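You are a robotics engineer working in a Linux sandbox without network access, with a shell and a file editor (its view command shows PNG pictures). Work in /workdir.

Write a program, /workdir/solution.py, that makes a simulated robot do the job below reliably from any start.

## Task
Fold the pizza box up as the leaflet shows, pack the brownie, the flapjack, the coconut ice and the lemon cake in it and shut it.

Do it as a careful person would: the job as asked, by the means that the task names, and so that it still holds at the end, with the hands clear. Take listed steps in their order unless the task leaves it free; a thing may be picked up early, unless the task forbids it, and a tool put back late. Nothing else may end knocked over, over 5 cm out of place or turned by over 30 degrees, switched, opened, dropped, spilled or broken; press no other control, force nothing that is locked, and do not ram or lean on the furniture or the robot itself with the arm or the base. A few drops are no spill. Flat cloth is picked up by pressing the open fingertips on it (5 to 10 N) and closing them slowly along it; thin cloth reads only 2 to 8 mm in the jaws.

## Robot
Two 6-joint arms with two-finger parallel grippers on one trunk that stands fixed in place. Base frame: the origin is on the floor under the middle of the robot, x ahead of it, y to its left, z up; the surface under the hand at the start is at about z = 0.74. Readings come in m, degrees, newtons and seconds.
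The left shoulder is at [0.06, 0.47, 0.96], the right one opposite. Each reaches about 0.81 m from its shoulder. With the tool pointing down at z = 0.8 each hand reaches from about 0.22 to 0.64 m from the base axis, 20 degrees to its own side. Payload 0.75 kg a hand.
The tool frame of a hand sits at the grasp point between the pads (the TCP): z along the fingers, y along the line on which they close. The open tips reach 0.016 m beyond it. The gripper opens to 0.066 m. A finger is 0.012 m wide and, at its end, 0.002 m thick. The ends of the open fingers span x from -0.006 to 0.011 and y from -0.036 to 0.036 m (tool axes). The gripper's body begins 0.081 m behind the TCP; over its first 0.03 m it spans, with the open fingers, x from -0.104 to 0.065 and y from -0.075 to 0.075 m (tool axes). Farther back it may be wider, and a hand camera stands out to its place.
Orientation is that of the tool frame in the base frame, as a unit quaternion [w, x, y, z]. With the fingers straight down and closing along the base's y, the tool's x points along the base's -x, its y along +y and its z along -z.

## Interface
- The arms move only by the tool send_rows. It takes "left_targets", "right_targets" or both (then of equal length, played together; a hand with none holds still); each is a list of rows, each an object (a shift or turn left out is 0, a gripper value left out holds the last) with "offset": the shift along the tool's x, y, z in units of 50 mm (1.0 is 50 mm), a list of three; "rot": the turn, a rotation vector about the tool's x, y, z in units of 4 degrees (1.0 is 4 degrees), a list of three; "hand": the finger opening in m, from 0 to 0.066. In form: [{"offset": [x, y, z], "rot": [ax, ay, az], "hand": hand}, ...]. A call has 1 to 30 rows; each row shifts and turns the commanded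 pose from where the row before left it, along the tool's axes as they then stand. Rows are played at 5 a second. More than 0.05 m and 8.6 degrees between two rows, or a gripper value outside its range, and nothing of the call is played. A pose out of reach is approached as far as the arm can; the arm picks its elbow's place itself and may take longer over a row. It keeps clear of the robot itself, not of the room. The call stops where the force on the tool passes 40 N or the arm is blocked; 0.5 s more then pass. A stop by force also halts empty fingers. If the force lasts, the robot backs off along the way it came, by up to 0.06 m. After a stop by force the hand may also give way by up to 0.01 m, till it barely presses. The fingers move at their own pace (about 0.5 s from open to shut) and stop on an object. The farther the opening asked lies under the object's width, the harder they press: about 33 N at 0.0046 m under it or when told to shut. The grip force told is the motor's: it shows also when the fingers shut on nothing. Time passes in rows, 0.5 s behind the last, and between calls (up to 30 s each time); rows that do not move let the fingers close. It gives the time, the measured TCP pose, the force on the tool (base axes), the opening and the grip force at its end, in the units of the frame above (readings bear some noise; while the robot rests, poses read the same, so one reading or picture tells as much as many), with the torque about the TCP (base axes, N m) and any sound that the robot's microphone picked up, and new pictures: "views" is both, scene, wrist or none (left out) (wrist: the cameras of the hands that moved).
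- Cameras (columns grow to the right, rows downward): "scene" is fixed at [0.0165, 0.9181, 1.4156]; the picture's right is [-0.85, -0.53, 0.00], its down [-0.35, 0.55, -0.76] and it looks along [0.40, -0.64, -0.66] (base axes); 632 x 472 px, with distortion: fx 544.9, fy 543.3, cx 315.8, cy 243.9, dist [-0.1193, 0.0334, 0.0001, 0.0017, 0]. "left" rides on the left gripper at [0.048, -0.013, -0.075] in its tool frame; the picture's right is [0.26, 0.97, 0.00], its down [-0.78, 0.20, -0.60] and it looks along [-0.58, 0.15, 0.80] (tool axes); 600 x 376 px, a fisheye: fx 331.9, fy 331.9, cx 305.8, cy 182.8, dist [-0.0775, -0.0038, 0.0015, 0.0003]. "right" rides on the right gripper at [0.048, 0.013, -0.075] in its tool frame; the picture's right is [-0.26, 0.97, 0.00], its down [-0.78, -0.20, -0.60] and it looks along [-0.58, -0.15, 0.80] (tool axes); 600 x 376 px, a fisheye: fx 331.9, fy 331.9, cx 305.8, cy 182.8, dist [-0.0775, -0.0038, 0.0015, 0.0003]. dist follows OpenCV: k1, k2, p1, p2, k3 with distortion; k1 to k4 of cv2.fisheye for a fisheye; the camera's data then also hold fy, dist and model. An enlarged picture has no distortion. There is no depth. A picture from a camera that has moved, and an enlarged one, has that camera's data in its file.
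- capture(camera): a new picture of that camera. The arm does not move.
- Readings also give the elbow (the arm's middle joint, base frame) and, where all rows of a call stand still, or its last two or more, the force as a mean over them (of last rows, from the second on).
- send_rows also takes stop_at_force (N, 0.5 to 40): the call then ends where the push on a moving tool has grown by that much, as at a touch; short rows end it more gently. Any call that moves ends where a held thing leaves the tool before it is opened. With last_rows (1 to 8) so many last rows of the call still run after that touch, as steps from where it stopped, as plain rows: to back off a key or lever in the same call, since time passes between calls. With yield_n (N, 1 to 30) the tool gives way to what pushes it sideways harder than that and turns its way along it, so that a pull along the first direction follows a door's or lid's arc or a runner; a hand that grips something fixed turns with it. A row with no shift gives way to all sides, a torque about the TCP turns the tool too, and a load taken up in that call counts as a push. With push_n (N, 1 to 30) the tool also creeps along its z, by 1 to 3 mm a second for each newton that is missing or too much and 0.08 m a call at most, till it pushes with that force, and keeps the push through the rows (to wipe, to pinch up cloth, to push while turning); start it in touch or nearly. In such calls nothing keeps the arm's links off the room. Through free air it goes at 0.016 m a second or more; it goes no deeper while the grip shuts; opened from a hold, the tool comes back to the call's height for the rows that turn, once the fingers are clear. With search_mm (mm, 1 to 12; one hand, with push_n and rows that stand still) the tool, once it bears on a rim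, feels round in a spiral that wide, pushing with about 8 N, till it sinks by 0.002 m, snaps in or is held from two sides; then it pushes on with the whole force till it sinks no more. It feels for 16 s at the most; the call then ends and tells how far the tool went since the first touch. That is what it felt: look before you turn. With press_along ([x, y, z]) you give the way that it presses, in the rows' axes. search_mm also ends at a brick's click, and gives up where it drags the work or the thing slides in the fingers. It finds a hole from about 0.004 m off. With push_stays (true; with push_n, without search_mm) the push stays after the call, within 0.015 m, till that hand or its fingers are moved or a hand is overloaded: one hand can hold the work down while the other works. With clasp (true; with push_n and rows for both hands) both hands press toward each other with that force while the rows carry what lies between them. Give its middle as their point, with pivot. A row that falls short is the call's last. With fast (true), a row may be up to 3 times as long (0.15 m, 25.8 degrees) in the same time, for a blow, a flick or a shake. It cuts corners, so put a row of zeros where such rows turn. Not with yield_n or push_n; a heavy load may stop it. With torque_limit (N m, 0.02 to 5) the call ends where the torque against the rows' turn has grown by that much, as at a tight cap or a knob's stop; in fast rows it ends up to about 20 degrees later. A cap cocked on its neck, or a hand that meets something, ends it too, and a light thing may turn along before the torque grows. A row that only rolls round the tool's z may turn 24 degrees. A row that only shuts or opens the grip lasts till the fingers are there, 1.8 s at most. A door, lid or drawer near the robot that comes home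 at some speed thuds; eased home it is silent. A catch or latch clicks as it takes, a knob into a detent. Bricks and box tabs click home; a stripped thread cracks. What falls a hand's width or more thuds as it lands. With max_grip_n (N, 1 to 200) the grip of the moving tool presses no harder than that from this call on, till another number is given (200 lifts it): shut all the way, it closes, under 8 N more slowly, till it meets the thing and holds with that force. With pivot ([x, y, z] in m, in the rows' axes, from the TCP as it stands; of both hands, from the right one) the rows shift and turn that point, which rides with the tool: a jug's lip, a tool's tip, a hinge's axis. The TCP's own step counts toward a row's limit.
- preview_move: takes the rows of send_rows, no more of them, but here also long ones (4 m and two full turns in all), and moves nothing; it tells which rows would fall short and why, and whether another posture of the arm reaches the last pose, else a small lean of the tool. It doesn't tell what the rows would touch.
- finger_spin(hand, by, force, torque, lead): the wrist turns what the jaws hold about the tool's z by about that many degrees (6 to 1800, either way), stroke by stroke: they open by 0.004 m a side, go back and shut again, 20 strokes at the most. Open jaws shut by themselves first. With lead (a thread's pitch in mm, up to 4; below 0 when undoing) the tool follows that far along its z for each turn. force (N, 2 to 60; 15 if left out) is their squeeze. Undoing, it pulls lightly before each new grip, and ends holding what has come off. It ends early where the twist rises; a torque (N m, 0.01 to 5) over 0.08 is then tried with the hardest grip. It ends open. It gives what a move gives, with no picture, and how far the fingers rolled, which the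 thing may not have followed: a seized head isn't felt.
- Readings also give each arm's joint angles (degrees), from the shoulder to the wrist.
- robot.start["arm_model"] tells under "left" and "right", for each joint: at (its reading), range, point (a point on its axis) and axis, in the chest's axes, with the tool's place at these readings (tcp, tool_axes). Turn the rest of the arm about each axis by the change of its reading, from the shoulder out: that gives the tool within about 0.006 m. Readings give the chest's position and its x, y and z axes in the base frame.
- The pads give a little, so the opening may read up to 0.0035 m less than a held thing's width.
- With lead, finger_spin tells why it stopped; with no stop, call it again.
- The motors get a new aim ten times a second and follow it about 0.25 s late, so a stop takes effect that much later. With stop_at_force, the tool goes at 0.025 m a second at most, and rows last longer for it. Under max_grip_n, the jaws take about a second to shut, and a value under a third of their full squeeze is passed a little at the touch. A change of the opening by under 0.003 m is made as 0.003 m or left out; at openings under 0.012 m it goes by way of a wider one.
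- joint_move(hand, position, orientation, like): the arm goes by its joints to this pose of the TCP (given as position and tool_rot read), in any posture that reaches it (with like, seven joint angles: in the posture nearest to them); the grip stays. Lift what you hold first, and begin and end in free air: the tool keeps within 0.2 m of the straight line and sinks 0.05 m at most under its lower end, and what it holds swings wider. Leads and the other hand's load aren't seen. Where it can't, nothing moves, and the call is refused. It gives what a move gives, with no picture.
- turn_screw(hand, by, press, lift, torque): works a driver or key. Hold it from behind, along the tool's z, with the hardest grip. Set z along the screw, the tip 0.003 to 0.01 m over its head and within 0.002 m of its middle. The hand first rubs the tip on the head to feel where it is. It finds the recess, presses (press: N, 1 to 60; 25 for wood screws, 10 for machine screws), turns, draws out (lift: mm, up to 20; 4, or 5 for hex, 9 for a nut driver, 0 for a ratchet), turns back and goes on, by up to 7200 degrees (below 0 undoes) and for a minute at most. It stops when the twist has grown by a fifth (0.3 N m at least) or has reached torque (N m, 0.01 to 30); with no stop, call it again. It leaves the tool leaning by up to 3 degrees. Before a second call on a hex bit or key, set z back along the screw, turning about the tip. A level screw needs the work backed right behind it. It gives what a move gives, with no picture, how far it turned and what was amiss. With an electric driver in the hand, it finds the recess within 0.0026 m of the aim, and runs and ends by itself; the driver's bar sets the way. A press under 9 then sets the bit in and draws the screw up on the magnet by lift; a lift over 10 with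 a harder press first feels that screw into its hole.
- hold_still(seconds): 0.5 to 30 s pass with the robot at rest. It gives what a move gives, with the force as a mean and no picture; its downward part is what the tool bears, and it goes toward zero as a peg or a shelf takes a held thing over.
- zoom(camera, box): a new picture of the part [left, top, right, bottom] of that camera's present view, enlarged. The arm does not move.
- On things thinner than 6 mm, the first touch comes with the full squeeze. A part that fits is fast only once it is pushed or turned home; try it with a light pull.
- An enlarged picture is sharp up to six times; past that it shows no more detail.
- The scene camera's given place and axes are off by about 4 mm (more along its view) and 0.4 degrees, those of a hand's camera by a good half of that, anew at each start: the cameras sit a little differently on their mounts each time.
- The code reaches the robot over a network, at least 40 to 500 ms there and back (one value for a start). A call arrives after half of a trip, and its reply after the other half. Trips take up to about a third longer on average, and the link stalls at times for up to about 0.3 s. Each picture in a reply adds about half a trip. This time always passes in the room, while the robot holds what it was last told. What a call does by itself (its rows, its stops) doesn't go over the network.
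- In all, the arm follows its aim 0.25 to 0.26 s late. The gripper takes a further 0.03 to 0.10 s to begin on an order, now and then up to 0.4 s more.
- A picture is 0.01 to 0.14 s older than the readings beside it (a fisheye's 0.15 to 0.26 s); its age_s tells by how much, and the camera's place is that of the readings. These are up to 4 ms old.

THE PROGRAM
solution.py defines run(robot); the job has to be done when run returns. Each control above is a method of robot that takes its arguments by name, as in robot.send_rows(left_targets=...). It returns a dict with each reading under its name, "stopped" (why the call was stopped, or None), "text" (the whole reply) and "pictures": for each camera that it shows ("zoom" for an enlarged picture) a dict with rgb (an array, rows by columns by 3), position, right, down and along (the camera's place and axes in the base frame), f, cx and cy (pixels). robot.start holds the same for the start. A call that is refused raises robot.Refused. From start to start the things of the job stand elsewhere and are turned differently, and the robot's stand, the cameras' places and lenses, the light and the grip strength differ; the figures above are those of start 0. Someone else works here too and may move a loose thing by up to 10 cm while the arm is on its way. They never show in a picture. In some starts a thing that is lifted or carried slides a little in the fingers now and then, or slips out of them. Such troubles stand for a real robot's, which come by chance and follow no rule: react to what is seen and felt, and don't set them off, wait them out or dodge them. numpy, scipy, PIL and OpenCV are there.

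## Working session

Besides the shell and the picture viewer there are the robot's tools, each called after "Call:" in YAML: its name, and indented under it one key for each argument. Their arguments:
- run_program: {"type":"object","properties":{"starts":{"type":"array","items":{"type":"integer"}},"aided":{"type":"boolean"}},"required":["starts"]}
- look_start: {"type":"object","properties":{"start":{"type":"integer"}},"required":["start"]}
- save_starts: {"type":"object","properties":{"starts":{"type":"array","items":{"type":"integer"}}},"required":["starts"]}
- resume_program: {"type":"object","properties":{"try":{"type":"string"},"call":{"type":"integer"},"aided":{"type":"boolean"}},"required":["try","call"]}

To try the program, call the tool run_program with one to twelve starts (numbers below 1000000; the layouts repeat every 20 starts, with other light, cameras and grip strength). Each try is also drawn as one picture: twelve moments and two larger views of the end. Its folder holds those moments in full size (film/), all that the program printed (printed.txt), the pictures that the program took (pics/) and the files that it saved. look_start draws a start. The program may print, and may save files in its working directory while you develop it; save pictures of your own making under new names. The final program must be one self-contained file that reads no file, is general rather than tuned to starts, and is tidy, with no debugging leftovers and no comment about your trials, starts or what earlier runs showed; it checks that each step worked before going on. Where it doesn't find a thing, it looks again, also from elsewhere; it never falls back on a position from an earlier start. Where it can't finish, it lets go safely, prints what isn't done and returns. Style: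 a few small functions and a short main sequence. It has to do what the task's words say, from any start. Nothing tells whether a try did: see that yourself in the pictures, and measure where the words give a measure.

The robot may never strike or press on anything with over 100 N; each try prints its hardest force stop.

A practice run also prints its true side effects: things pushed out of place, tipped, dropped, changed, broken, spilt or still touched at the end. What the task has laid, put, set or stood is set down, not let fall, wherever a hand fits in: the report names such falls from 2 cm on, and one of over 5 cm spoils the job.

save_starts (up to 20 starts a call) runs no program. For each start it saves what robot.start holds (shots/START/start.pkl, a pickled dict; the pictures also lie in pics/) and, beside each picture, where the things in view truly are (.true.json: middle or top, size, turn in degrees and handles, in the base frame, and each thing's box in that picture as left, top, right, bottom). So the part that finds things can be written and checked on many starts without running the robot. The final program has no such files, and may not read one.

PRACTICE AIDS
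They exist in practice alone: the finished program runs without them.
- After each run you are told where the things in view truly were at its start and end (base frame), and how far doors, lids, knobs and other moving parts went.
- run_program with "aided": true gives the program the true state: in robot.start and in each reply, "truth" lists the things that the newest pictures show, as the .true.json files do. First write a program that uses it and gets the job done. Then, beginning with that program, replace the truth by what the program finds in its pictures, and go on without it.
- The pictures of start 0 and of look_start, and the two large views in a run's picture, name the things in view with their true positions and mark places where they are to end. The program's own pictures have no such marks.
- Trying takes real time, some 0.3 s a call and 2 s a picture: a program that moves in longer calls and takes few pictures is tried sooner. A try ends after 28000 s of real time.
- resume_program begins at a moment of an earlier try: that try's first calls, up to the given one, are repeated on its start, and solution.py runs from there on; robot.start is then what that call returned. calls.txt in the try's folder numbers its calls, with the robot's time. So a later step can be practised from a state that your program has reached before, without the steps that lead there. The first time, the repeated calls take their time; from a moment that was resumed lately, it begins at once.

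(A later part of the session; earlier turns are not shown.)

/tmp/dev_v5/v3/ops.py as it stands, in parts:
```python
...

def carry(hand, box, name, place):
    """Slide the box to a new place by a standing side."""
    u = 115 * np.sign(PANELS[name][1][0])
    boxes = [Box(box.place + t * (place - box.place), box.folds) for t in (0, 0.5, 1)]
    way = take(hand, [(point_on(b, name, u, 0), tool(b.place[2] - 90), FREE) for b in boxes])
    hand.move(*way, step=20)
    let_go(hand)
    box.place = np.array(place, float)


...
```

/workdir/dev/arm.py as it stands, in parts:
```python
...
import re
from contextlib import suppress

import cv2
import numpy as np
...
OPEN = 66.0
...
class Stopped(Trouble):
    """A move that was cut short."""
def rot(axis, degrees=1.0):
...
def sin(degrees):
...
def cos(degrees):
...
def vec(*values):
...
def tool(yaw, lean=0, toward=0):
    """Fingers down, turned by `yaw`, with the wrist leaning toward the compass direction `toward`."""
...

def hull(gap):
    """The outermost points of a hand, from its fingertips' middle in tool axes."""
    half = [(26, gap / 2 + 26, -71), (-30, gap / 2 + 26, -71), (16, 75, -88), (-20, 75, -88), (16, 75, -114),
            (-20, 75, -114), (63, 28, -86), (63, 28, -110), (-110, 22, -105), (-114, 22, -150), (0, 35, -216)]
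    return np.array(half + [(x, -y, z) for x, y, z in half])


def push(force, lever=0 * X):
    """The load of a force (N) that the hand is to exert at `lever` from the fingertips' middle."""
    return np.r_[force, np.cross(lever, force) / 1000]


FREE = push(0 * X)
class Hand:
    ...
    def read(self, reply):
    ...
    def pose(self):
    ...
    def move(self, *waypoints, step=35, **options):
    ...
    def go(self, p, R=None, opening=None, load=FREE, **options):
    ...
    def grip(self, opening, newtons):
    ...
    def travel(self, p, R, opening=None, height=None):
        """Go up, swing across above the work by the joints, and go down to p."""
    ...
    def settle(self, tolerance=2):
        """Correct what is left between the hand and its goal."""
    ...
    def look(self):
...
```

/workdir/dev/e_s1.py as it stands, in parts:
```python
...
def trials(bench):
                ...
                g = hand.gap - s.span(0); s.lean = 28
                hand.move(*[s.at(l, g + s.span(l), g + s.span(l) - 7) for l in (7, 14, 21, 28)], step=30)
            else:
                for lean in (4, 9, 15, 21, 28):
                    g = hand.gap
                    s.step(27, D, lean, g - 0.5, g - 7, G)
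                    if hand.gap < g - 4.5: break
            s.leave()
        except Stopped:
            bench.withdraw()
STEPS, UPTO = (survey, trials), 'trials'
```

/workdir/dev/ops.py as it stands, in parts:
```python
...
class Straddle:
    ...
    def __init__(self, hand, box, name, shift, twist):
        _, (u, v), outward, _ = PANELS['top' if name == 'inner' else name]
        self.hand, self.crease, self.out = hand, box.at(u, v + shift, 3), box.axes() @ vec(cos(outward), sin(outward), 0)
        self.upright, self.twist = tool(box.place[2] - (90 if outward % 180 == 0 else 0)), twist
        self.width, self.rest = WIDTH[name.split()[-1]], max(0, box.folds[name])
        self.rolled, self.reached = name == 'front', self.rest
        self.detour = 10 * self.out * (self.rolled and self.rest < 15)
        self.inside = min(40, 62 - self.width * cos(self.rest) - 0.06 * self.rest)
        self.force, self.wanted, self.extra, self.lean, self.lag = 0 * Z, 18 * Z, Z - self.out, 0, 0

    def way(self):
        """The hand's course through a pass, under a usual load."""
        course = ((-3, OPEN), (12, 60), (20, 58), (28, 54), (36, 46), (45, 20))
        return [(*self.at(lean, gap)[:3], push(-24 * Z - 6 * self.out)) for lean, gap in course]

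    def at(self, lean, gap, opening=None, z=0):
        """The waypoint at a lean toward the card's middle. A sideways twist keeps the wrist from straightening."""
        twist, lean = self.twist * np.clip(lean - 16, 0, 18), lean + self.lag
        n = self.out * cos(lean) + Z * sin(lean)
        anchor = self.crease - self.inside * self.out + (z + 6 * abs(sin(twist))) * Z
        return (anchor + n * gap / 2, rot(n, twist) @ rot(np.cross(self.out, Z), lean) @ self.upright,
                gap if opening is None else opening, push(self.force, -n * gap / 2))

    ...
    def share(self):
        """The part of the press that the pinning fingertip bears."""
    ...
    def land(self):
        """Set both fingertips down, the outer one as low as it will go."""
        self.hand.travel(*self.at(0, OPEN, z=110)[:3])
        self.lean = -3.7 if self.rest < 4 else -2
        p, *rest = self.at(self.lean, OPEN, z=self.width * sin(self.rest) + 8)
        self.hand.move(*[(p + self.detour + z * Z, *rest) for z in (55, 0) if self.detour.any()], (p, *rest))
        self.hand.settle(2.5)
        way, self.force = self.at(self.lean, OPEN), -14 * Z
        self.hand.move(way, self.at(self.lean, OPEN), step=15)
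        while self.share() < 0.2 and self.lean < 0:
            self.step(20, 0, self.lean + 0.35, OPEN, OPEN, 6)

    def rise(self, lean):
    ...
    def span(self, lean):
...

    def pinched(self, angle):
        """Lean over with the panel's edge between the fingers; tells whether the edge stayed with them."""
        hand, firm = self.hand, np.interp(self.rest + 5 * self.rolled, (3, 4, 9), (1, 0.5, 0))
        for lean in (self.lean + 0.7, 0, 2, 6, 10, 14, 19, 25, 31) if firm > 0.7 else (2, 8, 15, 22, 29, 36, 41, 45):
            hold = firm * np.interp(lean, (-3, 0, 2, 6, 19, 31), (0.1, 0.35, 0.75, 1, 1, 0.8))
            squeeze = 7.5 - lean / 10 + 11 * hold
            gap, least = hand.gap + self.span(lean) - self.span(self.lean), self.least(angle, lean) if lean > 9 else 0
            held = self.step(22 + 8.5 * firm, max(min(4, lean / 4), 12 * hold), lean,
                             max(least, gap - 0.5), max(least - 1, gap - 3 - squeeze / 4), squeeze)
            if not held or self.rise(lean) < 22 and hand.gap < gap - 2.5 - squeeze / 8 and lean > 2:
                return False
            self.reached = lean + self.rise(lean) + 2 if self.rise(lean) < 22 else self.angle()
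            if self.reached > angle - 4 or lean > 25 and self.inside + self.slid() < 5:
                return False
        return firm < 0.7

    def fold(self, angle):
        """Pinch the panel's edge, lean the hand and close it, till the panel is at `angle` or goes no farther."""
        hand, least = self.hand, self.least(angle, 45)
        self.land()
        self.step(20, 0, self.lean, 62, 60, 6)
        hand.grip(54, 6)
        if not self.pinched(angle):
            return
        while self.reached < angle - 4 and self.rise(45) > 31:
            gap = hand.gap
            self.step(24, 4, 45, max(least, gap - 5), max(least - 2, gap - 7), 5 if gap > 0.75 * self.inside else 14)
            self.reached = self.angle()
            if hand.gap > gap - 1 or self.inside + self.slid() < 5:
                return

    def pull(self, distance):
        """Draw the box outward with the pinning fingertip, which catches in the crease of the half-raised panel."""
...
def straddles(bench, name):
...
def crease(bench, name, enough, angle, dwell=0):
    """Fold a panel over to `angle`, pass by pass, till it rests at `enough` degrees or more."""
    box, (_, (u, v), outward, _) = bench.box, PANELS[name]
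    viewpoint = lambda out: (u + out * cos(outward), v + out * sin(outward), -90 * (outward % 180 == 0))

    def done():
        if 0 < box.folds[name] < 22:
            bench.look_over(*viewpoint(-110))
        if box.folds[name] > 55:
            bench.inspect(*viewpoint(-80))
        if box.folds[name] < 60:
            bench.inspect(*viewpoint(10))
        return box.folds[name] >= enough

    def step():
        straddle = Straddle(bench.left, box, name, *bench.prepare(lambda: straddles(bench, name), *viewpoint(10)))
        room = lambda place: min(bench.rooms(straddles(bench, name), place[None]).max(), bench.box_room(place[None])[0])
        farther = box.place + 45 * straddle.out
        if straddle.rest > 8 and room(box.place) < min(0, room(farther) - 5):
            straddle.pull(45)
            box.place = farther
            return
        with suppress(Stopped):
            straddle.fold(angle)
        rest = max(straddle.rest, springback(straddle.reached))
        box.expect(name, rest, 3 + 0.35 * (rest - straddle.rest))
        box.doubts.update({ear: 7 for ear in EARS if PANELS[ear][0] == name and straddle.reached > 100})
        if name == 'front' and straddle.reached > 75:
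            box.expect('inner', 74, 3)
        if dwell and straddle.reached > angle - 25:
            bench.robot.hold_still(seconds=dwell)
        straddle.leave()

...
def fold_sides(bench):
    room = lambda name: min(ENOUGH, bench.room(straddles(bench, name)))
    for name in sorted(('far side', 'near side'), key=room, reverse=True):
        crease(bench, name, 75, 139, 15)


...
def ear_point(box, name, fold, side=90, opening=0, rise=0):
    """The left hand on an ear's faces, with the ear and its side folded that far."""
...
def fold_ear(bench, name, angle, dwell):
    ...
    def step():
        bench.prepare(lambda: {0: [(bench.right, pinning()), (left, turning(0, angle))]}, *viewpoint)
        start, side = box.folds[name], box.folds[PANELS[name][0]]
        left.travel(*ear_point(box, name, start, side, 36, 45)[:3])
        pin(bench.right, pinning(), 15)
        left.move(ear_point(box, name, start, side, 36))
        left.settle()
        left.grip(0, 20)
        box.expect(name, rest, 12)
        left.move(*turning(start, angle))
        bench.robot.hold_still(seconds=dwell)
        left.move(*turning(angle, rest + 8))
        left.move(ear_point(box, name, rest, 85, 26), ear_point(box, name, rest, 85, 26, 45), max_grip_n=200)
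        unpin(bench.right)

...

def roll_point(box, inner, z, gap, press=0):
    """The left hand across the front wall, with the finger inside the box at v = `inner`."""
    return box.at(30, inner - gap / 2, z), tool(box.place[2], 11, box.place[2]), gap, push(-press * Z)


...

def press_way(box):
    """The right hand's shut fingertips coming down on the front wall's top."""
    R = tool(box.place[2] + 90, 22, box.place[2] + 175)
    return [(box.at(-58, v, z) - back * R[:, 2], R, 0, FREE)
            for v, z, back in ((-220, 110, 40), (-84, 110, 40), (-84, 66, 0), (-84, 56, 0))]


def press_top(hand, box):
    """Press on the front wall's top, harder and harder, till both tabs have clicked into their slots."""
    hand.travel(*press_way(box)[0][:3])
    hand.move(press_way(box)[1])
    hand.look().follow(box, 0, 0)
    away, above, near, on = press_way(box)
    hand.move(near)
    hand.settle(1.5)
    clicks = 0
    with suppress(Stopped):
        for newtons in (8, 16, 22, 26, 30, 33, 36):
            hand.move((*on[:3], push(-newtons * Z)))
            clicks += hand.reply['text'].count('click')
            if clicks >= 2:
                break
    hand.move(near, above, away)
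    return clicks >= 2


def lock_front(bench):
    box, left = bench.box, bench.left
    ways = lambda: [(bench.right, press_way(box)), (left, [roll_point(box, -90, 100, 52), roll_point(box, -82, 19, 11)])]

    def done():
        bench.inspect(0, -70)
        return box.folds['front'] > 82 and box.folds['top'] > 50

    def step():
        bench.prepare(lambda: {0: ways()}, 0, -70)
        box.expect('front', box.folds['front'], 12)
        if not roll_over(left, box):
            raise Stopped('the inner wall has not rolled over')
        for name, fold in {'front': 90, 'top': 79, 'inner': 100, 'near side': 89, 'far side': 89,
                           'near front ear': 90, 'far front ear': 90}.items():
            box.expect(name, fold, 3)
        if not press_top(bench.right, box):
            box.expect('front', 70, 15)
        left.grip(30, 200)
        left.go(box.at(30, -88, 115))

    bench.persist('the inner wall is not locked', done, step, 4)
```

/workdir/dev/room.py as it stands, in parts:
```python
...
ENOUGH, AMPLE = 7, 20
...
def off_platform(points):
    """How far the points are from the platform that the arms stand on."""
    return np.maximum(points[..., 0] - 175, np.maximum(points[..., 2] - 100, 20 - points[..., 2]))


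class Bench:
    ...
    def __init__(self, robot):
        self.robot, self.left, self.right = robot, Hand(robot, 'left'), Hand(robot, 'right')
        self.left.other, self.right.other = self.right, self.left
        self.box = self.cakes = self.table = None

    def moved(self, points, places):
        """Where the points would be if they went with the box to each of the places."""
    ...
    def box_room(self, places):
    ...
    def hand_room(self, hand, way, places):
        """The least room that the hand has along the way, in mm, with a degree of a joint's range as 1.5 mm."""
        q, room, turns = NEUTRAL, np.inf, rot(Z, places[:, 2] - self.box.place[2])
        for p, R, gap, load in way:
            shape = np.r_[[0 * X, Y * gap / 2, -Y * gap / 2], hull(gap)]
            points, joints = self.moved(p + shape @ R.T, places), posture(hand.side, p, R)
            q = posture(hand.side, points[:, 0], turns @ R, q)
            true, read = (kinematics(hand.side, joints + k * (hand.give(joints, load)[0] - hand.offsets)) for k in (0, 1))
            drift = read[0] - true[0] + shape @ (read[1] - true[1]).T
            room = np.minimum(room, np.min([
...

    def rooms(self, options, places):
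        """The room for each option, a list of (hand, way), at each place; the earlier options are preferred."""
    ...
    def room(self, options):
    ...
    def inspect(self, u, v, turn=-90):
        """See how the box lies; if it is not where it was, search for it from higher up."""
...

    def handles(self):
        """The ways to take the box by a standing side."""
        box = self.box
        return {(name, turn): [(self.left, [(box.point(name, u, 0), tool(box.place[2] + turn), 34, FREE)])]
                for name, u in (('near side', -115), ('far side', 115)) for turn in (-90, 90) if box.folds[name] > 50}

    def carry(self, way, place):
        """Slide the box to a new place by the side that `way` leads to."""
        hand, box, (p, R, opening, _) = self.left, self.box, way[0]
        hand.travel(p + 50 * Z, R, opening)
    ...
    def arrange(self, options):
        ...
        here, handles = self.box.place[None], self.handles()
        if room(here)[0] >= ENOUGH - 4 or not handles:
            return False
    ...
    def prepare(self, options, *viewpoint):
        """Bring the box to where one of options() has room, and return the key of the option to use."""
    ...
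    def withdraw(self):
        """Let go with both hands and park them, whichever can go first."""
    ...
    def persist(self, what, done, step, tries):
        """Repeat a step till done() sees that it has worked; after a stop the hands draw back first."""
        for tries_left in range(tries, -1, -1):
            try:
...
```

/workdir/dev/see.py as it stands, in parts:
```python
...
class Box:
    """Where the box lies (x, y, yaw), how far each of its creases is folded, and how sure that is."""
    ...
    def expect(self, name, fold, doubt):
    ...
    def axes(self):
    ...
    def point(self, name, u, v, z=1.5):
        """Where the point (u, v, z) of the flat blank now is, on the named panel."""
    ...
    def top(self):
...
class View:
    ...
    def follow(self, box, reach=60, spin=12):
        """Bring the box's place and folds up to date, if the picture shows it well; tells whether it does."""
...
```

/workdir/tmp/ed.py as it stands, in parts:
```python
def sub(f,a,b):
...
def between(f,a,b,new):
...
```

```bash
cd /workdir; for s in 1 3 9 18; do echo "== $s"; awk '/--- lock_front/{f=1} f' runs/063_start$s/log.txt | awk '/,108 e/{f=1} f' | head -17 | cut -c1-150 | sed 's/ M[-0-9,]* a[-0-9,]*//' ; done
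```

```text
== 1
l#555 @393,23,108 e-2,2,-3 F1,-2,1 g51.7/0
l#556 @387,67,60 e-1,-4,4 F2,-4,7 g48.3/0 I=100 T=3 ff=109 nf=98 F=74
l#557 @383,91,53 e-1,-4,4 F2,-7,11 g43.7/0 FS=92 I=98 T=5 ff=136 NS=88 nf=123 F=92
l#558 @384,87,58 e0,0,3 F-2,2,6 g40.3/0 FS=81 I=101 ff=87 NS=81 nf=87 F=80 [338,170,9]
l#559 @385,83,36 e3,4,-7 F0,-1,6 g33.6/7 FS=86 I=129 T=11 ff=90 NS=86 nf=90 F=90 [342,165,9]
l#560 @385,78,20 e4,3,3 F-2,4,12 g22.1/9 I=126 T=32 [343,164,8]
l#561 @385,78,20 e4,0,-1 F0,0,5 g14.1/15 I=124 T=46 [342,164,8]
l#562 @385,77,19 e3,0,-1 F0,0,5 g8.4/19 FS=88 T=56 NS=88 [341,167,9]
l#563 @385,77,19 e3,0,-1 F-2,1,6 g8.8/8 I=120 T=59
r#564 @301,-66,147 e0,-2,1 F-1,-3,0 g0.0/25
r#565 @283,69,147 e3,1,-1 F-1,-6,0 g0.0/26
r#566 @283,69,147 e3,1,-1 F-1,-6,0 g0.0/26
  seen 567 [341,167,9] e3,-8,-1 n102,0 F=90 T=60(+19) I=120(-20) NS=88 nf=90(-4) nb=97(-6) FS=88 ff=90 fb=98
r#568 @297,68,66 e4,0,-3 F0,-1,1 g0.0/25
r#569 @297,68,66 e3,-1,0 F2,4,-1 g0.0/25
r#570 @297,68,66 e1,0,1 F1,2,0 g0.0/25
r#571 @297,68,56 e-3,-1,0 F1,-1,14 g0.0/25
== 3
l#514 @381,6,108 e0,1,0 F4,-6,0 g51.9/0
l#515 @382,46,60 e-1,-1,1 F4,-5,4 g48.8/0 nf=96 F=75 I=100 ff=100
l#516 @382,70,53 e-1,1,-2 F1,-7,9 g45.0/0 nf=119 NS=87 F=91 T=6 I=98 ff=112 FS=88 [351,146,-1]
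l#517 @382,66,58 e1,2,1 F-2,4,4 g39.6/0 nf=87 NS=81 F=77 T=3 I=100 ff=88 FS=84 [352,151,-1]
l#518 @382,62,36 e4,-2,21 F-8,11,30 g34.5/12 NS=83 I=105 [354,147,-1 tilt3]
l#519 @382,66,58 e0,4,-7 F1,1,0 g40.7/1 nf=88 F=82 I=107 [353,149,-1]
l#520 @382,62,36 e2,8,-9 F-2,3,6 g28.9/1 nf=90 NS=87 F=90 T=11 I=132 ff=90 FS=87 [354,147,-1]
l#521 @382,56,20 e4,5,0 F-4,6,10 g17.5/11 T=36 I=127 [356,144,-2]
l#522 @382,56,20 e4,1,-3 F0,1,5 g9.4/16 T=54 I=123
l#523 @382,56,19 e4,1,-2 F-2,3,7 g8.2/19 T=58 I=121 [356,144,-2 tilt1]
l#524 @382,56,19 e4,1,-3 F-2,3,6 g8.2/19
r#525 @277,-74,147 e-1,2,0 F-1,-3,0 g0.0/18 [356,144,-1 tilt1]
r#526 @279,62,147 e-1,2,-1 F-2,-5,1 g0.0/19
r#527 @279,62,147 e-1,2,-2 F-1,-5,0 g0.0/18
  UNSEEN 528 [356,144,-1] e-3,0,0 n74,20 F=90 T=59(+20) I=120(-20) NS=88 nf=90 nb=97 FS=88 ff=90 fb=98
r#529 @294,61,66 e1,1,-1 F0,0,2 g0.0/18
r#530 @294,61,66 e1,0,0 F2,6,-1 g0.0/19
== 9
l#544 @384,10,108 e1,-1,3 F2,0,1 g51.8/0
l#545 @384,48,60 e-1,-2,2 F2,-5,5 g48.7/0 F=68 I=100 NS=81 nf=85 ff=107 [348,150,0]
l#546 @384,72,53 e-1,-4,1 F0,-6,11 g42.5/0 F=87 NS=86 nf=109 FS=92 ff=139
l#547 @384,68,58 e-1,-1,1 F-2,3,3 g40.1/0 F=69 T=7 I=103 NS=84 nf=86 FS=83 ff=96 [348,159,0]
l#548 @384,64,36 e2,-6,19 F-7,7,28 g29.3/4 F=64 I=112 NS=90 nf=88 FS=90 ff=88 B=-3 [350,155,0 tilt3]
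l#549 @384,68,58 e-1,1,-1 F-2,4,0 g41.8/0 F=62 I=110 NS=88 FS=88 B=0 [348,160,0]
l#550 @384,64,36 e3,-2,18 F-10,11,31 g30.0/8 I=113 NS=90 FS=90 B=-2 [351,152,0 tilt1]
l#551 @384,68,58 e-1,-1,-2 F0,0,1 g39.6/1 F=54 I=106 NS=84 nf=83 FS=84 ff=83 B=-0 [349,159,0]
l#552 @384,64,36 e1,1,-9 F0,-1,2 g26.4/1 F=8 I=112 nf=81 FS=80 ff=61 [347,193,1]
l#553 @384,58,20 e0,6,-8 F-3,4,3 g11.8/6 F=10 I=88 FS=77 ff=40 [348,210,1]
l#554 @384,58,20 e0,3,-8 F0,2,2 g6.0/14 T=10 I=81 [350,210,0]
l#555 @384,58,19 e0,4,-7 F-4,4,4 g5.3/18 I=79 [351,210,0]
l#556 @384,58,19 e1,3,-8 F-2,3,2 g5.5/8 F=8 I=82
r#557 @281,-73,147 e2,0,-6 F-1,-2,-1 g0.0/26 [352,210,0]
r#558 @281,63,147 e3,1,-8 F-2,-6,0 g0.0/26
r#559 @281,63,147 e3,2,-7 F-2,-5,-1 g0.0/26
  UNSEEN 560 [352,210,0] e2,-64,0 n23,97 F=7(+83) T=9(+70) I=82(+18) NS=84(+5) nf=80(+10) nb=97 FS=77(+12) ff=40(+50) fb=97
== 18
l#536 @383,12,108 e-1,0,-2 F0,-1,2 g52.2/0
l#537 @383,44,60 e-2,-3,2 F2,-4,5 g49.0/0 nf=87 F=69 T=8 NS=81 I=98 ff=102 [353,144,0]
l#538 @384,68,53 e-2,-2,0 F2,-6,11 g42.3/0 nf=102 F=88 NS=86 ff=131 FS=92
l#539 @384,64,58 e-1,2,-1 F-4,6,7 g40.6/1 nf=87 F=75 NS=84 I=102 ff=87 FS=84 [354,153,0]
l#540 @383,60,36 e2,4,9 F-9,10,25 g31.8/10 nf=89 F=82 T=6 NS=90 I=121 ff=89 FS=90 [356,149,-1]
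l#541 @384,64,58 e0,3,-6 F-2,3,-1 g39.2/1 F=80 T=9 I=114 [355,148,-1 tilt2]
l#542 @383,60,36 e4,3,9 F-8,8,24 g33.9/12 T=6 I=120 [359,148,-1]
l#543 @384,64,58 e-2,3,-8 F-1,1,-2 g40.9/1 F=78 T=8 I=113 [356,150,-1 tilt1]
l#544 @383,60,36 e2,4,10 F-10,10,26 g36.0/12 T=6 I=118 [359,149,-1]
l#545 @384,64,58 e-1,2,-4 F-3,2,0 g40.9/0 F=74 T=8 NS=87 I=108 FS=87 [359,154,-1]
l#546 @383,60,36 e3,2,14 F-9,10,27 g35.3/12 F=76 NS=90 I=113 FS=90 [362,151,-2]
l#547 @383,55,20 e10,0,29 F-6,12,32 g35.3/12 I=115 [369,142,-1]
l#548 @383,55,20 e11,1,26 F-4,9,31 g33.3/16 F=81 T=5 I=121 [370,141,-1]
l#549 @383,54,19 e11,2,26 F-6,13,31 g32.9/15
l#550 @383,54,19 e11,2,24 F-8,13,30 g31.8/7 F=84 I=124 [370,140,-1]
l#551 @395,57,43 e1,0,1 F-1,2,-2 g25.5/6 F=90 T=15 I=137 [373,135,-1 tilt4]
l#552 @395,57,43 e2,-1,1 F2,-2,-2 g53.6/0 nf=84 F=59 T=6 NS=83 I=93 ff=84 FS=83 [374,150,-1 tilt1]
```

```bash
cd /workdir; cp -r dev /tmp/dev_v6; cat tmp/ed.py
cat > tmp/e.py <<'E'
from ed import *
# arm: more hull points
between('arm', 'def hull(gap):', 'def push(', '''def hull(gap):
    """The outermost points of a hand, from its fingertips' middle in tool axes."""
    half = [(x * (6 + 0.34 * z), gap / 2 + 2 + 0.38 * z, -z) for z in (25, 48, 66) for x in (1, -1)]
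    half += [(16, 75, -88), (-20, 75, -88), (16, 75, -114), (-20, 75, -114),
             (63, 28, -86), (63, 28, -110), (-110, 22, -105), (-114, 22, -150), (0, 35, -216)]
    return np.array(half + [(x, -y, z) for x, y, z in half])


''')
sub('room', 'points[..., 0] - 175', 'points[..., 0] - 178')
sub('room', '''        for p, R, gap, load in way:
            shape =''', '''        for p, R, gap, load in [(vec(*way[0][0][:2], max(110, way[0][0][2])), *way[0][1:3], FREE), *way]:
            shape =''')
sub('room', '''        self.box = self.cakes = self.table = None
''', '''        self.box = self.cakes = self.table = None
        self.stops = 0
''')
between('room', '    def handles(self):', '    def carry(', '''    def handles(self):
        """The ways to take the box by a standing side, which may lean in as long as its ears are straight."""
        box = self.box
        return {(name, turn, lean): [(self.left, [(Box(box.place, {**box.folds, name: box.folds[name] + lean}).point(name, u, 0),
                                                   tool(box.place[2] + turn, lean, box.place[2] + 90 + 90 * np.sign(u)), 34, FREE)])]
                for lean in (0, 20) for name, u in (('near side', -115), ('far side', 115)) for turn in (-90, 90)
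                if box.folds[name] > 50 and not (lean and box.folds[f'{name[:-5]} back ear'] > 20)}

''')
sub('room', 'if room(here)[0] >= ENOUGH - 4 or not handles:', 'if room(here)[0] >= ENOUGH - 4 + 5 * self.stops or not handles:')
sub('room', '''        for tries_left in range(tries, -1, -1):''', '''        self.stops = 0
        for tries_left in range(tries, -1, -1):''')
sub('room', '''            except Stopped:
                self.withdraw()
        raise''', '''            except Stopped:
                self.stops += 1
                self.withdraw()
        raise''')
# straddle
sub('ops', '''        self.force, self.wanted, self.extra, self.lean, self.lag = 0 * Z, 18 * Z, Z - self.out, 0, 0
''', '''        self.force, self.wanted, self.extra = 0 * Z, 18 * Z, Z - self.out
        self.lean, self.lag, self.borne = 0, 0, 1
''')
sub('ops', '''        course = ((-3, OPEN), (12, 60), (20, 58), (28, 54), (36, 46), (45, 20))
        return [(*self.at(lean, gap)[:3], push(-24 * Z - 6 * self.out)) for lean, gap in course]''',
'''        course = ((-4, OPEN, 0), (12, 60, 4), (20, 58, 4), (28, 54, 4), (36, 46, 4), (45, 20, 4))
        return [(*self.at(lean, gap)[:3], push(-26 * Z - drag * self.out)) for lean, gap, drag in course]''')
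sub('ops', 'push(self.force, -n * gap / 2))', 'push(self.force, n * gap * (0.5 - self.borne)))')
sub('ops', '''        """Set both fingertips down, the outer one as low as it will go."""''', '''        """Set the pinning fingertip on the card and the other beyond the panel's edge."""''')
sub('ops', '''        self.lean = -3.7 if self.rest < 4 else -2
''', '''        self.lean, self.borne = (-2.8, 0.6) if self.rest < 4 else (-2, 1)
''')
sub('ops', '''        while self.share() < 0.2 and self.lean < 0:
            self.step(20, 0, self.lean + 0.35, OPEN, OPEN, 6)
''', '''
    def seat(self):
        """Pinch the edge of a flat panel as deep as can be, with the outer fingertip pressed on the table."""
        for _ in range(5):
            self.step(24, 0, self.lean, OPEN, OPEN, 5)
            if abs(self.share() - 0.72) < 0.15:
                break
            self.borne += np.clip(0.72 - self.share(), -0.5, 0.5)
        self.step(24, 0, self.lean, 62, 60, 5)
        self.hand.grip(54, 5)
        self.borne += np.clip(0.4 - self.share(), -0.7, 0)
        self.step(27, 0, self.lean, self.hand.gap, 54, 5)
        self.hand.grip(54, 9)
        self.borne += 0.6
''')
between('ops', '    def pinched(self, angle):', '            if not held or', '''    def pinched(self, angle, vigour):
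        """Lean over with the panel's edge between the fingers; tells whether the edge stayed with them."""
        hand, firm = self.hand, np.interp(self.rest + 5 * self.rolled, (3, 4, 9), (1, 0.7, 0))
        for lean in (self.lean + 0.7, 0, 4, 9, 14, 19, 25, 31) if firm > 0.8 else (2, 8, 15, 22, 29, 36, 41, 45):
            hold = firm * vigour * np.interp(lean, (-3, 0, 19, 31), (0.3, 1, 1, 0.8))
            squeeze = 7.5 - lean / 10 + 7 * hold
            gap, least = hand.gap + self.span(lean) - self.span(self.lean), self.least(angle, lean) if lean > 9 else 0
            held = self.step(22 + 6 * firm, max(min(4, lean / 4), 5 * hold), lean,
                             max(least, gap - 0.5), max(least - 1, gap - 3 - squeeze / 4), squeeze)
''')
sub('ops', 'return firm < 0.7', 'return firm <= 0.8')
sub('ops', '''    def fold(self, angle):''', '''    def fold(self, angle, vigour):''')
sub('ops', '''        self.step(20, 0, self.lean, 62, 60, 6)
        hand.grip(54, 6)
        if not self.pinched(angle):''', '''        if self.rest < 4:
            self.seat()
        else:
            self.step(20, 0, self.lean, 62, 60, 6)
            hand.grip(54, 6)
        if not self.pinched(angle, vigour):''')
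sub('ops', '''    viewpoint = lambda out: (u + out * cos(outward), v + out * sin(outward), -90 * (outward % 180 == 0))
''', '''    viewpoint = lambda out: (u + out * cos(outward), v + out * sin(outward), -90 * (outward % 180 == 0))
    vigours = cycle((1, 1.4, 0.75, 1.8))
''')
sub('arm', 'from contextlib import suppress\n', 'from contextlib import suppress\nfrom itertools import cycle\n')
sub('ops', '''        room = lambda place: min(bench.rooms(straddles(bench, name), place[None]).max(), bench.box_room(place[None])[0])
        farther = box.place + 45 * straddle.out
        if straddle.rest > 8 and room(box.place) < min(0, room(farther) - 5):
            straddle.pull(45)
            box.place = farther
            return
        with suppress(Stopped):
            straddle.fold(angle)
''', '''        places = box.place + np.outer((0, 45), straddle.out)
        here, farther = bench.rooms(straddles(bench, name), places).max(0)
        if straddle.rest > 8 and here < min(0, farther - 5) and bench.box_room(places)[1] > -5:
            straddle.pull(45)
            box.place = places[1]
            return
        try:
            straddle.fold(angle, next(vigours))
        except Stopped:
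            bench.stops += 1
''')
sub('ops', "crease(bench, name, 75, 139, 15)", "crease(bench, name, 75, 139, 15)")
# ears
sub('ops', '''(left, turning(0, angle))]}, *viewpoint)''', '''(left, [ear_point(box, name, 0, 78, 36), *turning(0, angle)])]}, *viewpoint)''')
# front
between('ops', 'def roll_point(', 'def press_way(', '''def roll_point(box, inner, z, gap, lean=0, press=0):
    """The left hand across the front wall, with the fingertip inside the box at v = `inner` and the other lower by `lean`."""
    R = rot(box.axes() @ X, lean) @ tool(box.place[2], 11, box.place[2])
    return box.at(30, inner, z) - R[:, 1] * gap / 2, R, gap, push(box.axes() @ vec(0, 0.3, -1) * press)


def roll_over(hand, box):
    """With the front wall half up, push the inner wall down over the ears and pinch the two walls together.

    The inner wall first drags the ears in; they spring back under it as the hand eases off."""
    at = lambda *values: roll_point(box, *values)
    _, v, z = (box.point('inner', 0, -184) - box.at(0, 0)) @ box.axes()
    hand.travel(*at(v - 2, 108, 54)[:3])
    hand.move(at(v - 2, max(z, 64) + 8, 54), at(min(v + 8, -74), max(z, 66) - 6, 56, 4), at(-74, 60, 58, 6, 4), step=12)
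    hand.move(at(-60, 54, 58, 9, 9), at(-54, 53, 58, 9, 12), step=6)
    for _ in range(3):
        hand.move(at(-56, 58, 60, 9, 2), at(-58, 59, 60, 9, 1), at(-58, 52, 58, 9, 6), step=4)
        hand.move(at(-56, 49, 42, 9, 10), at(-61, 42, 35, 8, 9), at(-68, 36, 28, 6, 9), step=5, max_grip_n=14)
        if hand.pose()[0][2] < 41:
            break
    else:
        return False
    hand.move(at(-76, 26, 19, 3, 8), at(-82, 20, 11, 0, 5), step=5, max_grip_n=14)
    hand.grip(0, 20)
    hand.move((*at(-83, 19, 10)[:2], None, push(-6 * Z)))
    hand.grip(0, 8)
    return 6.5 < hand.gap < 17


''')
between('ops', 'def press_top(', '\0', '''def press_top(hand, box):
    """Press on the front wall's top, harder and harder, till the tabs click into their slots."""
    hand.travel(*press_way(box)[0][:3])
    hand.move(press_way(box)[1])
    hand.look().follow(box, 0, 0)
    away, above, near, on = press_way(box)
    hand.move(near)
    hand.settle(1.5)
    clicked = False
    with suppress(Stopped):
        for newtons in (8, 16, 22, 26, 30, 33, 36):
            hand.move((*on[:3], push(-newtons * Z)))
            clicked = 'click' in hand.reply['text']
            if clicked:
                break
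    hand.move(near, above, away)
    return clicked


def expect_front(box, front, top, inner, sides, ears, doubt):
    for name, fold in (('front', front), ('top', top), ('inner', inner)):
        box.expect(name, fold, doubt)
    for side in ('near', 'far'):
        box.expect(f'{side} side', sides, 3)
        box.expect(f'{side} front ear', ears, 3)


def lock_front(bench):
    box, left = bench.box, bench.left
    rolling = lambda: [roll_point(box, *values) for values in ((-100, 90, 54), (-74, 60, 58, 6), (-58, 52, 60, 9), (-82, 19, 11))]

    def done():
        bench.inspect(0, -70)
        return box.folds['front'] > 82 and box.folds['top'] > 50

    def step():
        bench.prepare(lambda: {0: [(bench.right, press_way(box)), (left, rolling())]}, 0, -70)
        locked = False
        try:
            if roll_over(left, box):
                expect_front(box, 90, 59, 120, 88, 90, 3)
                locked = press_top(bench.right, box)
        finally:
            expect_front(box, *(90, 79, 100, 89, 90, 3) if locked else (55, 20, 84, 82, 82, 10))
        box.doubts['front'] = 12
        if not locked:
            raise Stopped('the tabs have not clicked')
        left.grip(30, 200)
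        left.go(box.at(30, -88, 115))

    bench.persist('the inner wall is not locked', done, step, 5)


''') if False else None
s = open('../dev/ops.py').read()
s = s[:s.index('def press_way(')] + '''def press_way(box):
    """The right hand's shut fingertips coming down on the front wall's top."""
    R = tool(box.place[2] + 90, 22, box.place[2] + 175)
    return [(box.at(-58, v, z) - back * R[:, 2], R, 0, push(-newtons * Z))
            for v, z, back, newtons in ((-220, 80, 40, 0), (-84, 110, 40, 0), (-84, 66, 0, 0), (-84, 56, 0, 34))]


def press_top(hand, box):
    """Press on the front wall's top, harder and harder, till the tabs click into their slots."""
    hand.travel(*press_way(box)[0][:3])
    hand.move(press_way(box)[1])
    hand.look().follow(box, 0, 0)
    away, above, near, on = press_way(box)
    hand.move(near)
    hand.settle(1.5)
    clicked = False
    with suppress(Stopped):
        for newtons in (8, 16, 22, 26, 30, 33, 36):
            hand.move((*on[:3], push(-newtons * Z)))
            if clicked := 'click' in hand.reply['text']:
                break
    hand.move(near, above, away)
    return clicked


def expect_front(box, front, top, inner, sides, ears, doubt):
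    for name, fold in (('front', front), ('top', top), ('inner', inner)):
        box.expect(name, fold, doubt)
    for side in ('near', 'far'):
        box.expect(f'{side} side', sides, 3)
        box.expect(f'{side} front ear', ears, 3)


def lock_front(bench):
    box, left = bench.box, bench.left
    rolling = lambda: [roll_point(box, *values) for values in ((-100, 90, 54), (-74, 60, 58, 6), (-58, 52, 60, 9), (-82, 19, 11))]

    def done():
        bench.inspect(0, -70)
        return box.folds['front'] > 82 and box.folds['top'] > 50

    def step():
        bench.prepare(lambda: {0: [(bench.right, press_way(box)), (left, rolling())]}, 0, -70)
        locked = False
        try:
            if roll_over(left, box):
                expect_front(box, 90, 59, 120, 88, 90, 3)
                locked = press_top(bench.right, box)
        finally:
            expect_front(box, *(90, 79, 100, 89, 90, 3) if locked else (55, 20, 84, 82, 82, 10))
        box.doubts['front'] = 12
        if not locked:
            raise Stopped('the tabs have not clicked')
        left.grip(30, 200)
        left.go(box.at(30, -88, 115))

    bench.persist('the inner wall is not locked', done, step, 5)


'''
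open('../dev/ops.py','w').write(s)
E
cd tmp && python3 e.py; cd ..; sed -n 1,60p tmp/lib.py; for s in 1 3; do awk '/--- lock_front/{f=1} f' runs/063_start$s/log.txt | awk '/,56 e.*g0.0/{f=1} f' | head -9 | cut -c1-230; done
```

```text
def sub(f,a,b):
    f='/workdir/dev/'+f+'.py'; s=open(f).read(); assert s.count(a)==1,(f,s.count(a),a); open(f,'w').write(s.replace(a,b))
def between(f,a,b,new):
    f='/workdir/dev/'+f+'.py'; s=open(f).read(); assert s.count(a)==1,(f,s.count(a),a); i=s.index(a); j=s.index(b,i) if b else len(s); open(f,'w').write(s[:i]+new+s[j:])
import sys,glob,pickle,os,json
for f in ('arm','see','cake','cal','room','ops','lid','pack','main'): exec(open(f'/workdir/dev/{f}.py').read())
sys.path.insert(0,'/workdir/tmp'); from viz import sheet
np.set_printoptions(suppress=True, linewidth=200, precision=1)
def made(cls, d):
    o = cls.__new__(cls); vars(o).update(d); return o
def loadview(f,hands=None):
    d=pickle.load(open(f,'rb')); h=made(Hand,{'gains':np.ones(3),**d,'side':1 if d['name']=='left' else -1})
    if hands: h=hands[h.side<0]; h.q=d['q']
    v=View(d['picture'],h); b=d['truth'].get('pizza box')
    t=Box([b['centre'][0]*1000,b['centre'][1]*1000,b['yaw']],{**dict.fromkeys(NAMES,0.0),**d['known']}) if b else None
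    return v,t,d
def loadbench(f):
    s=pickle.load(open(f,'rb')); L,R=(made(Hand,{'gains':np.ones(3),**d}) for d in s['hands'])
    L.other,R.other=R,L
    return made(Bench,dict(left=L,right=R,box=made(Box,s['box']),table=made(Table,s['table']),cakes=s['cakes']))
def ints(v): return ','.join(f'{round(x)}' for x in v)
SH={'near side': 'NS', 'far side': 'FS', 'near front ear': 'nf', 'far front ear': 'ff', 'near back ear': 'nb', 'far back ear': 'fb', 'front': 'F', 'top': 'T', 'inner': 'I','back': 'B', 'lid': 'lid', 'near wing': 'nw', 'far wing': 'fw', 'flap': 'fl', 'floor': ''}

def survey_of(run,n):
    d=f'/workdir/runs/{run}_start{n}'; b=loadbench(d+'/ck_survey.pkl'); calls=pickle.load(open(d+'/ck_survey.pkl','rb'))['calls']
    V=[loadview(f,(b.left,b.right))[0] for f in sorted(glob.glob(d+'/view*')) if int(f[-8:-4])<=calls]
    if run=='059':
        for v in V[:16]: v.develop(); v.balance()
        for v in V: v.develop()
    return b,V
def cloud(gap):
    B=lambda x0,x1,y0,y1,z0,z1: np.stack(np.meshgrid(*[np.linspace(a,b,int(abs(b-a)/8)+2) for a,b in ((x0,x1),(y0,y1),(z0,z1))]),-1).reshape(-1,3)
    P=[B(-22,18,-75,75,-114,-88),B(40,64,-28,28,-110,-86),B(-115,-30,-24,24,-154,-105),B(-35,35,-35,35,-260,-114)]
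    for z in np.arange(0,88,8): 
        w=min(28,6+.344*z); P+=[B(-w,w,s*gap/2,s*(gap/2+2+min(26,.445*z)),-z,-z) for s in (1,-1)]
    return np.concatenate(P)
def apart(a,b):
    from scipy.spatial import cKDTree
    return cKDTree(a[0]+cloud(a[2] or 0)@a[1].T).query(b[0]+cloud(b[2] or 0)@b[1].T)[0].min()
r#571 @297,68,56 e-3,-1,0 F1,-1,14 M-13,-16 a0,12 g0.0/25
  REACH 572 ["ow 3 (row 3: the arm would meet the robot's body; short by 0.007 m and 1.0 degrees)"]
  STOPPED the right arm was held up
r#573 @294,68,56 e0,0,0 F-1,-1,2 M3,-1 a-1,1 g0.0/24 I=118 T=62
r#574 @300,-67,147 e1,-1,0 F1,3,-1 M0,2 a0,-2 g0.0/25
l#575 @385,77,19 e2,2,-6 F0,1,2 M1,3 a12,-7 g29.8/0 I=110 T=45 F=89 [342,159,8]
l#576 @385,76,115 e0,0,-5 F1,-1,-2 M-1,-7 a5,-2 g30.0/1 B=2 [342,151,8 tilt14]
r#577 @280,-410,210 e0,1,1 F3,1,-1 M-2,-6 a-1,-3 g65.9/0 [341,150,8 tilt14]
l#578 @353,90,125 e1,1,-1 F2,-2,0 M1,4 a0,0 g65.9/0 B=-0 FS=82 I=80 T=31 ff=82 NS=82 nf=83 F=52 [337,143,7]
r#531 @294,61,56 e-2,-1,0 F1,-2,16 M-18,-12 a3,15 g0.0/18 T=60 [356,144,-1]
r#532 @294,61,56 e-2,-1,0 F2,-2,25 M-13,-20 a15,34 g0.0/18 I=119
  REACH 533 ["ow 2 (row 2: the arm would meet the robot's body; short by 0.003 m and 1.0 degrees)"]
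  STOPPED the right arm was held up
r#534 @292,60,56 e0,0,0 F-1,-1,2 M1,2 a0,2 g0.0/18 [356,144,-2]
r#535 @277,-74,147 e1,1,1 F0,3,-2 M5,3 a1,0 g0.0/18
l#536 @382,56,19 e3,1,-3 F-1,1,1 M2,-3 a7,-5 g30.4/1 T=46 I=112 [356,141,-2]
l#537 @382,56,115 e0,1,-1 F0,1,-2 M-2,-4 a4,-1 g30.2/1 F=88 T=41 I=104 B=2 [354,128,-2 tilt14]
r#538 @280,-410,210 e0,1,0 F2,0,0 M3,-4 a2,-2 g65.9/0 [354,127,-2 tilt15]
```

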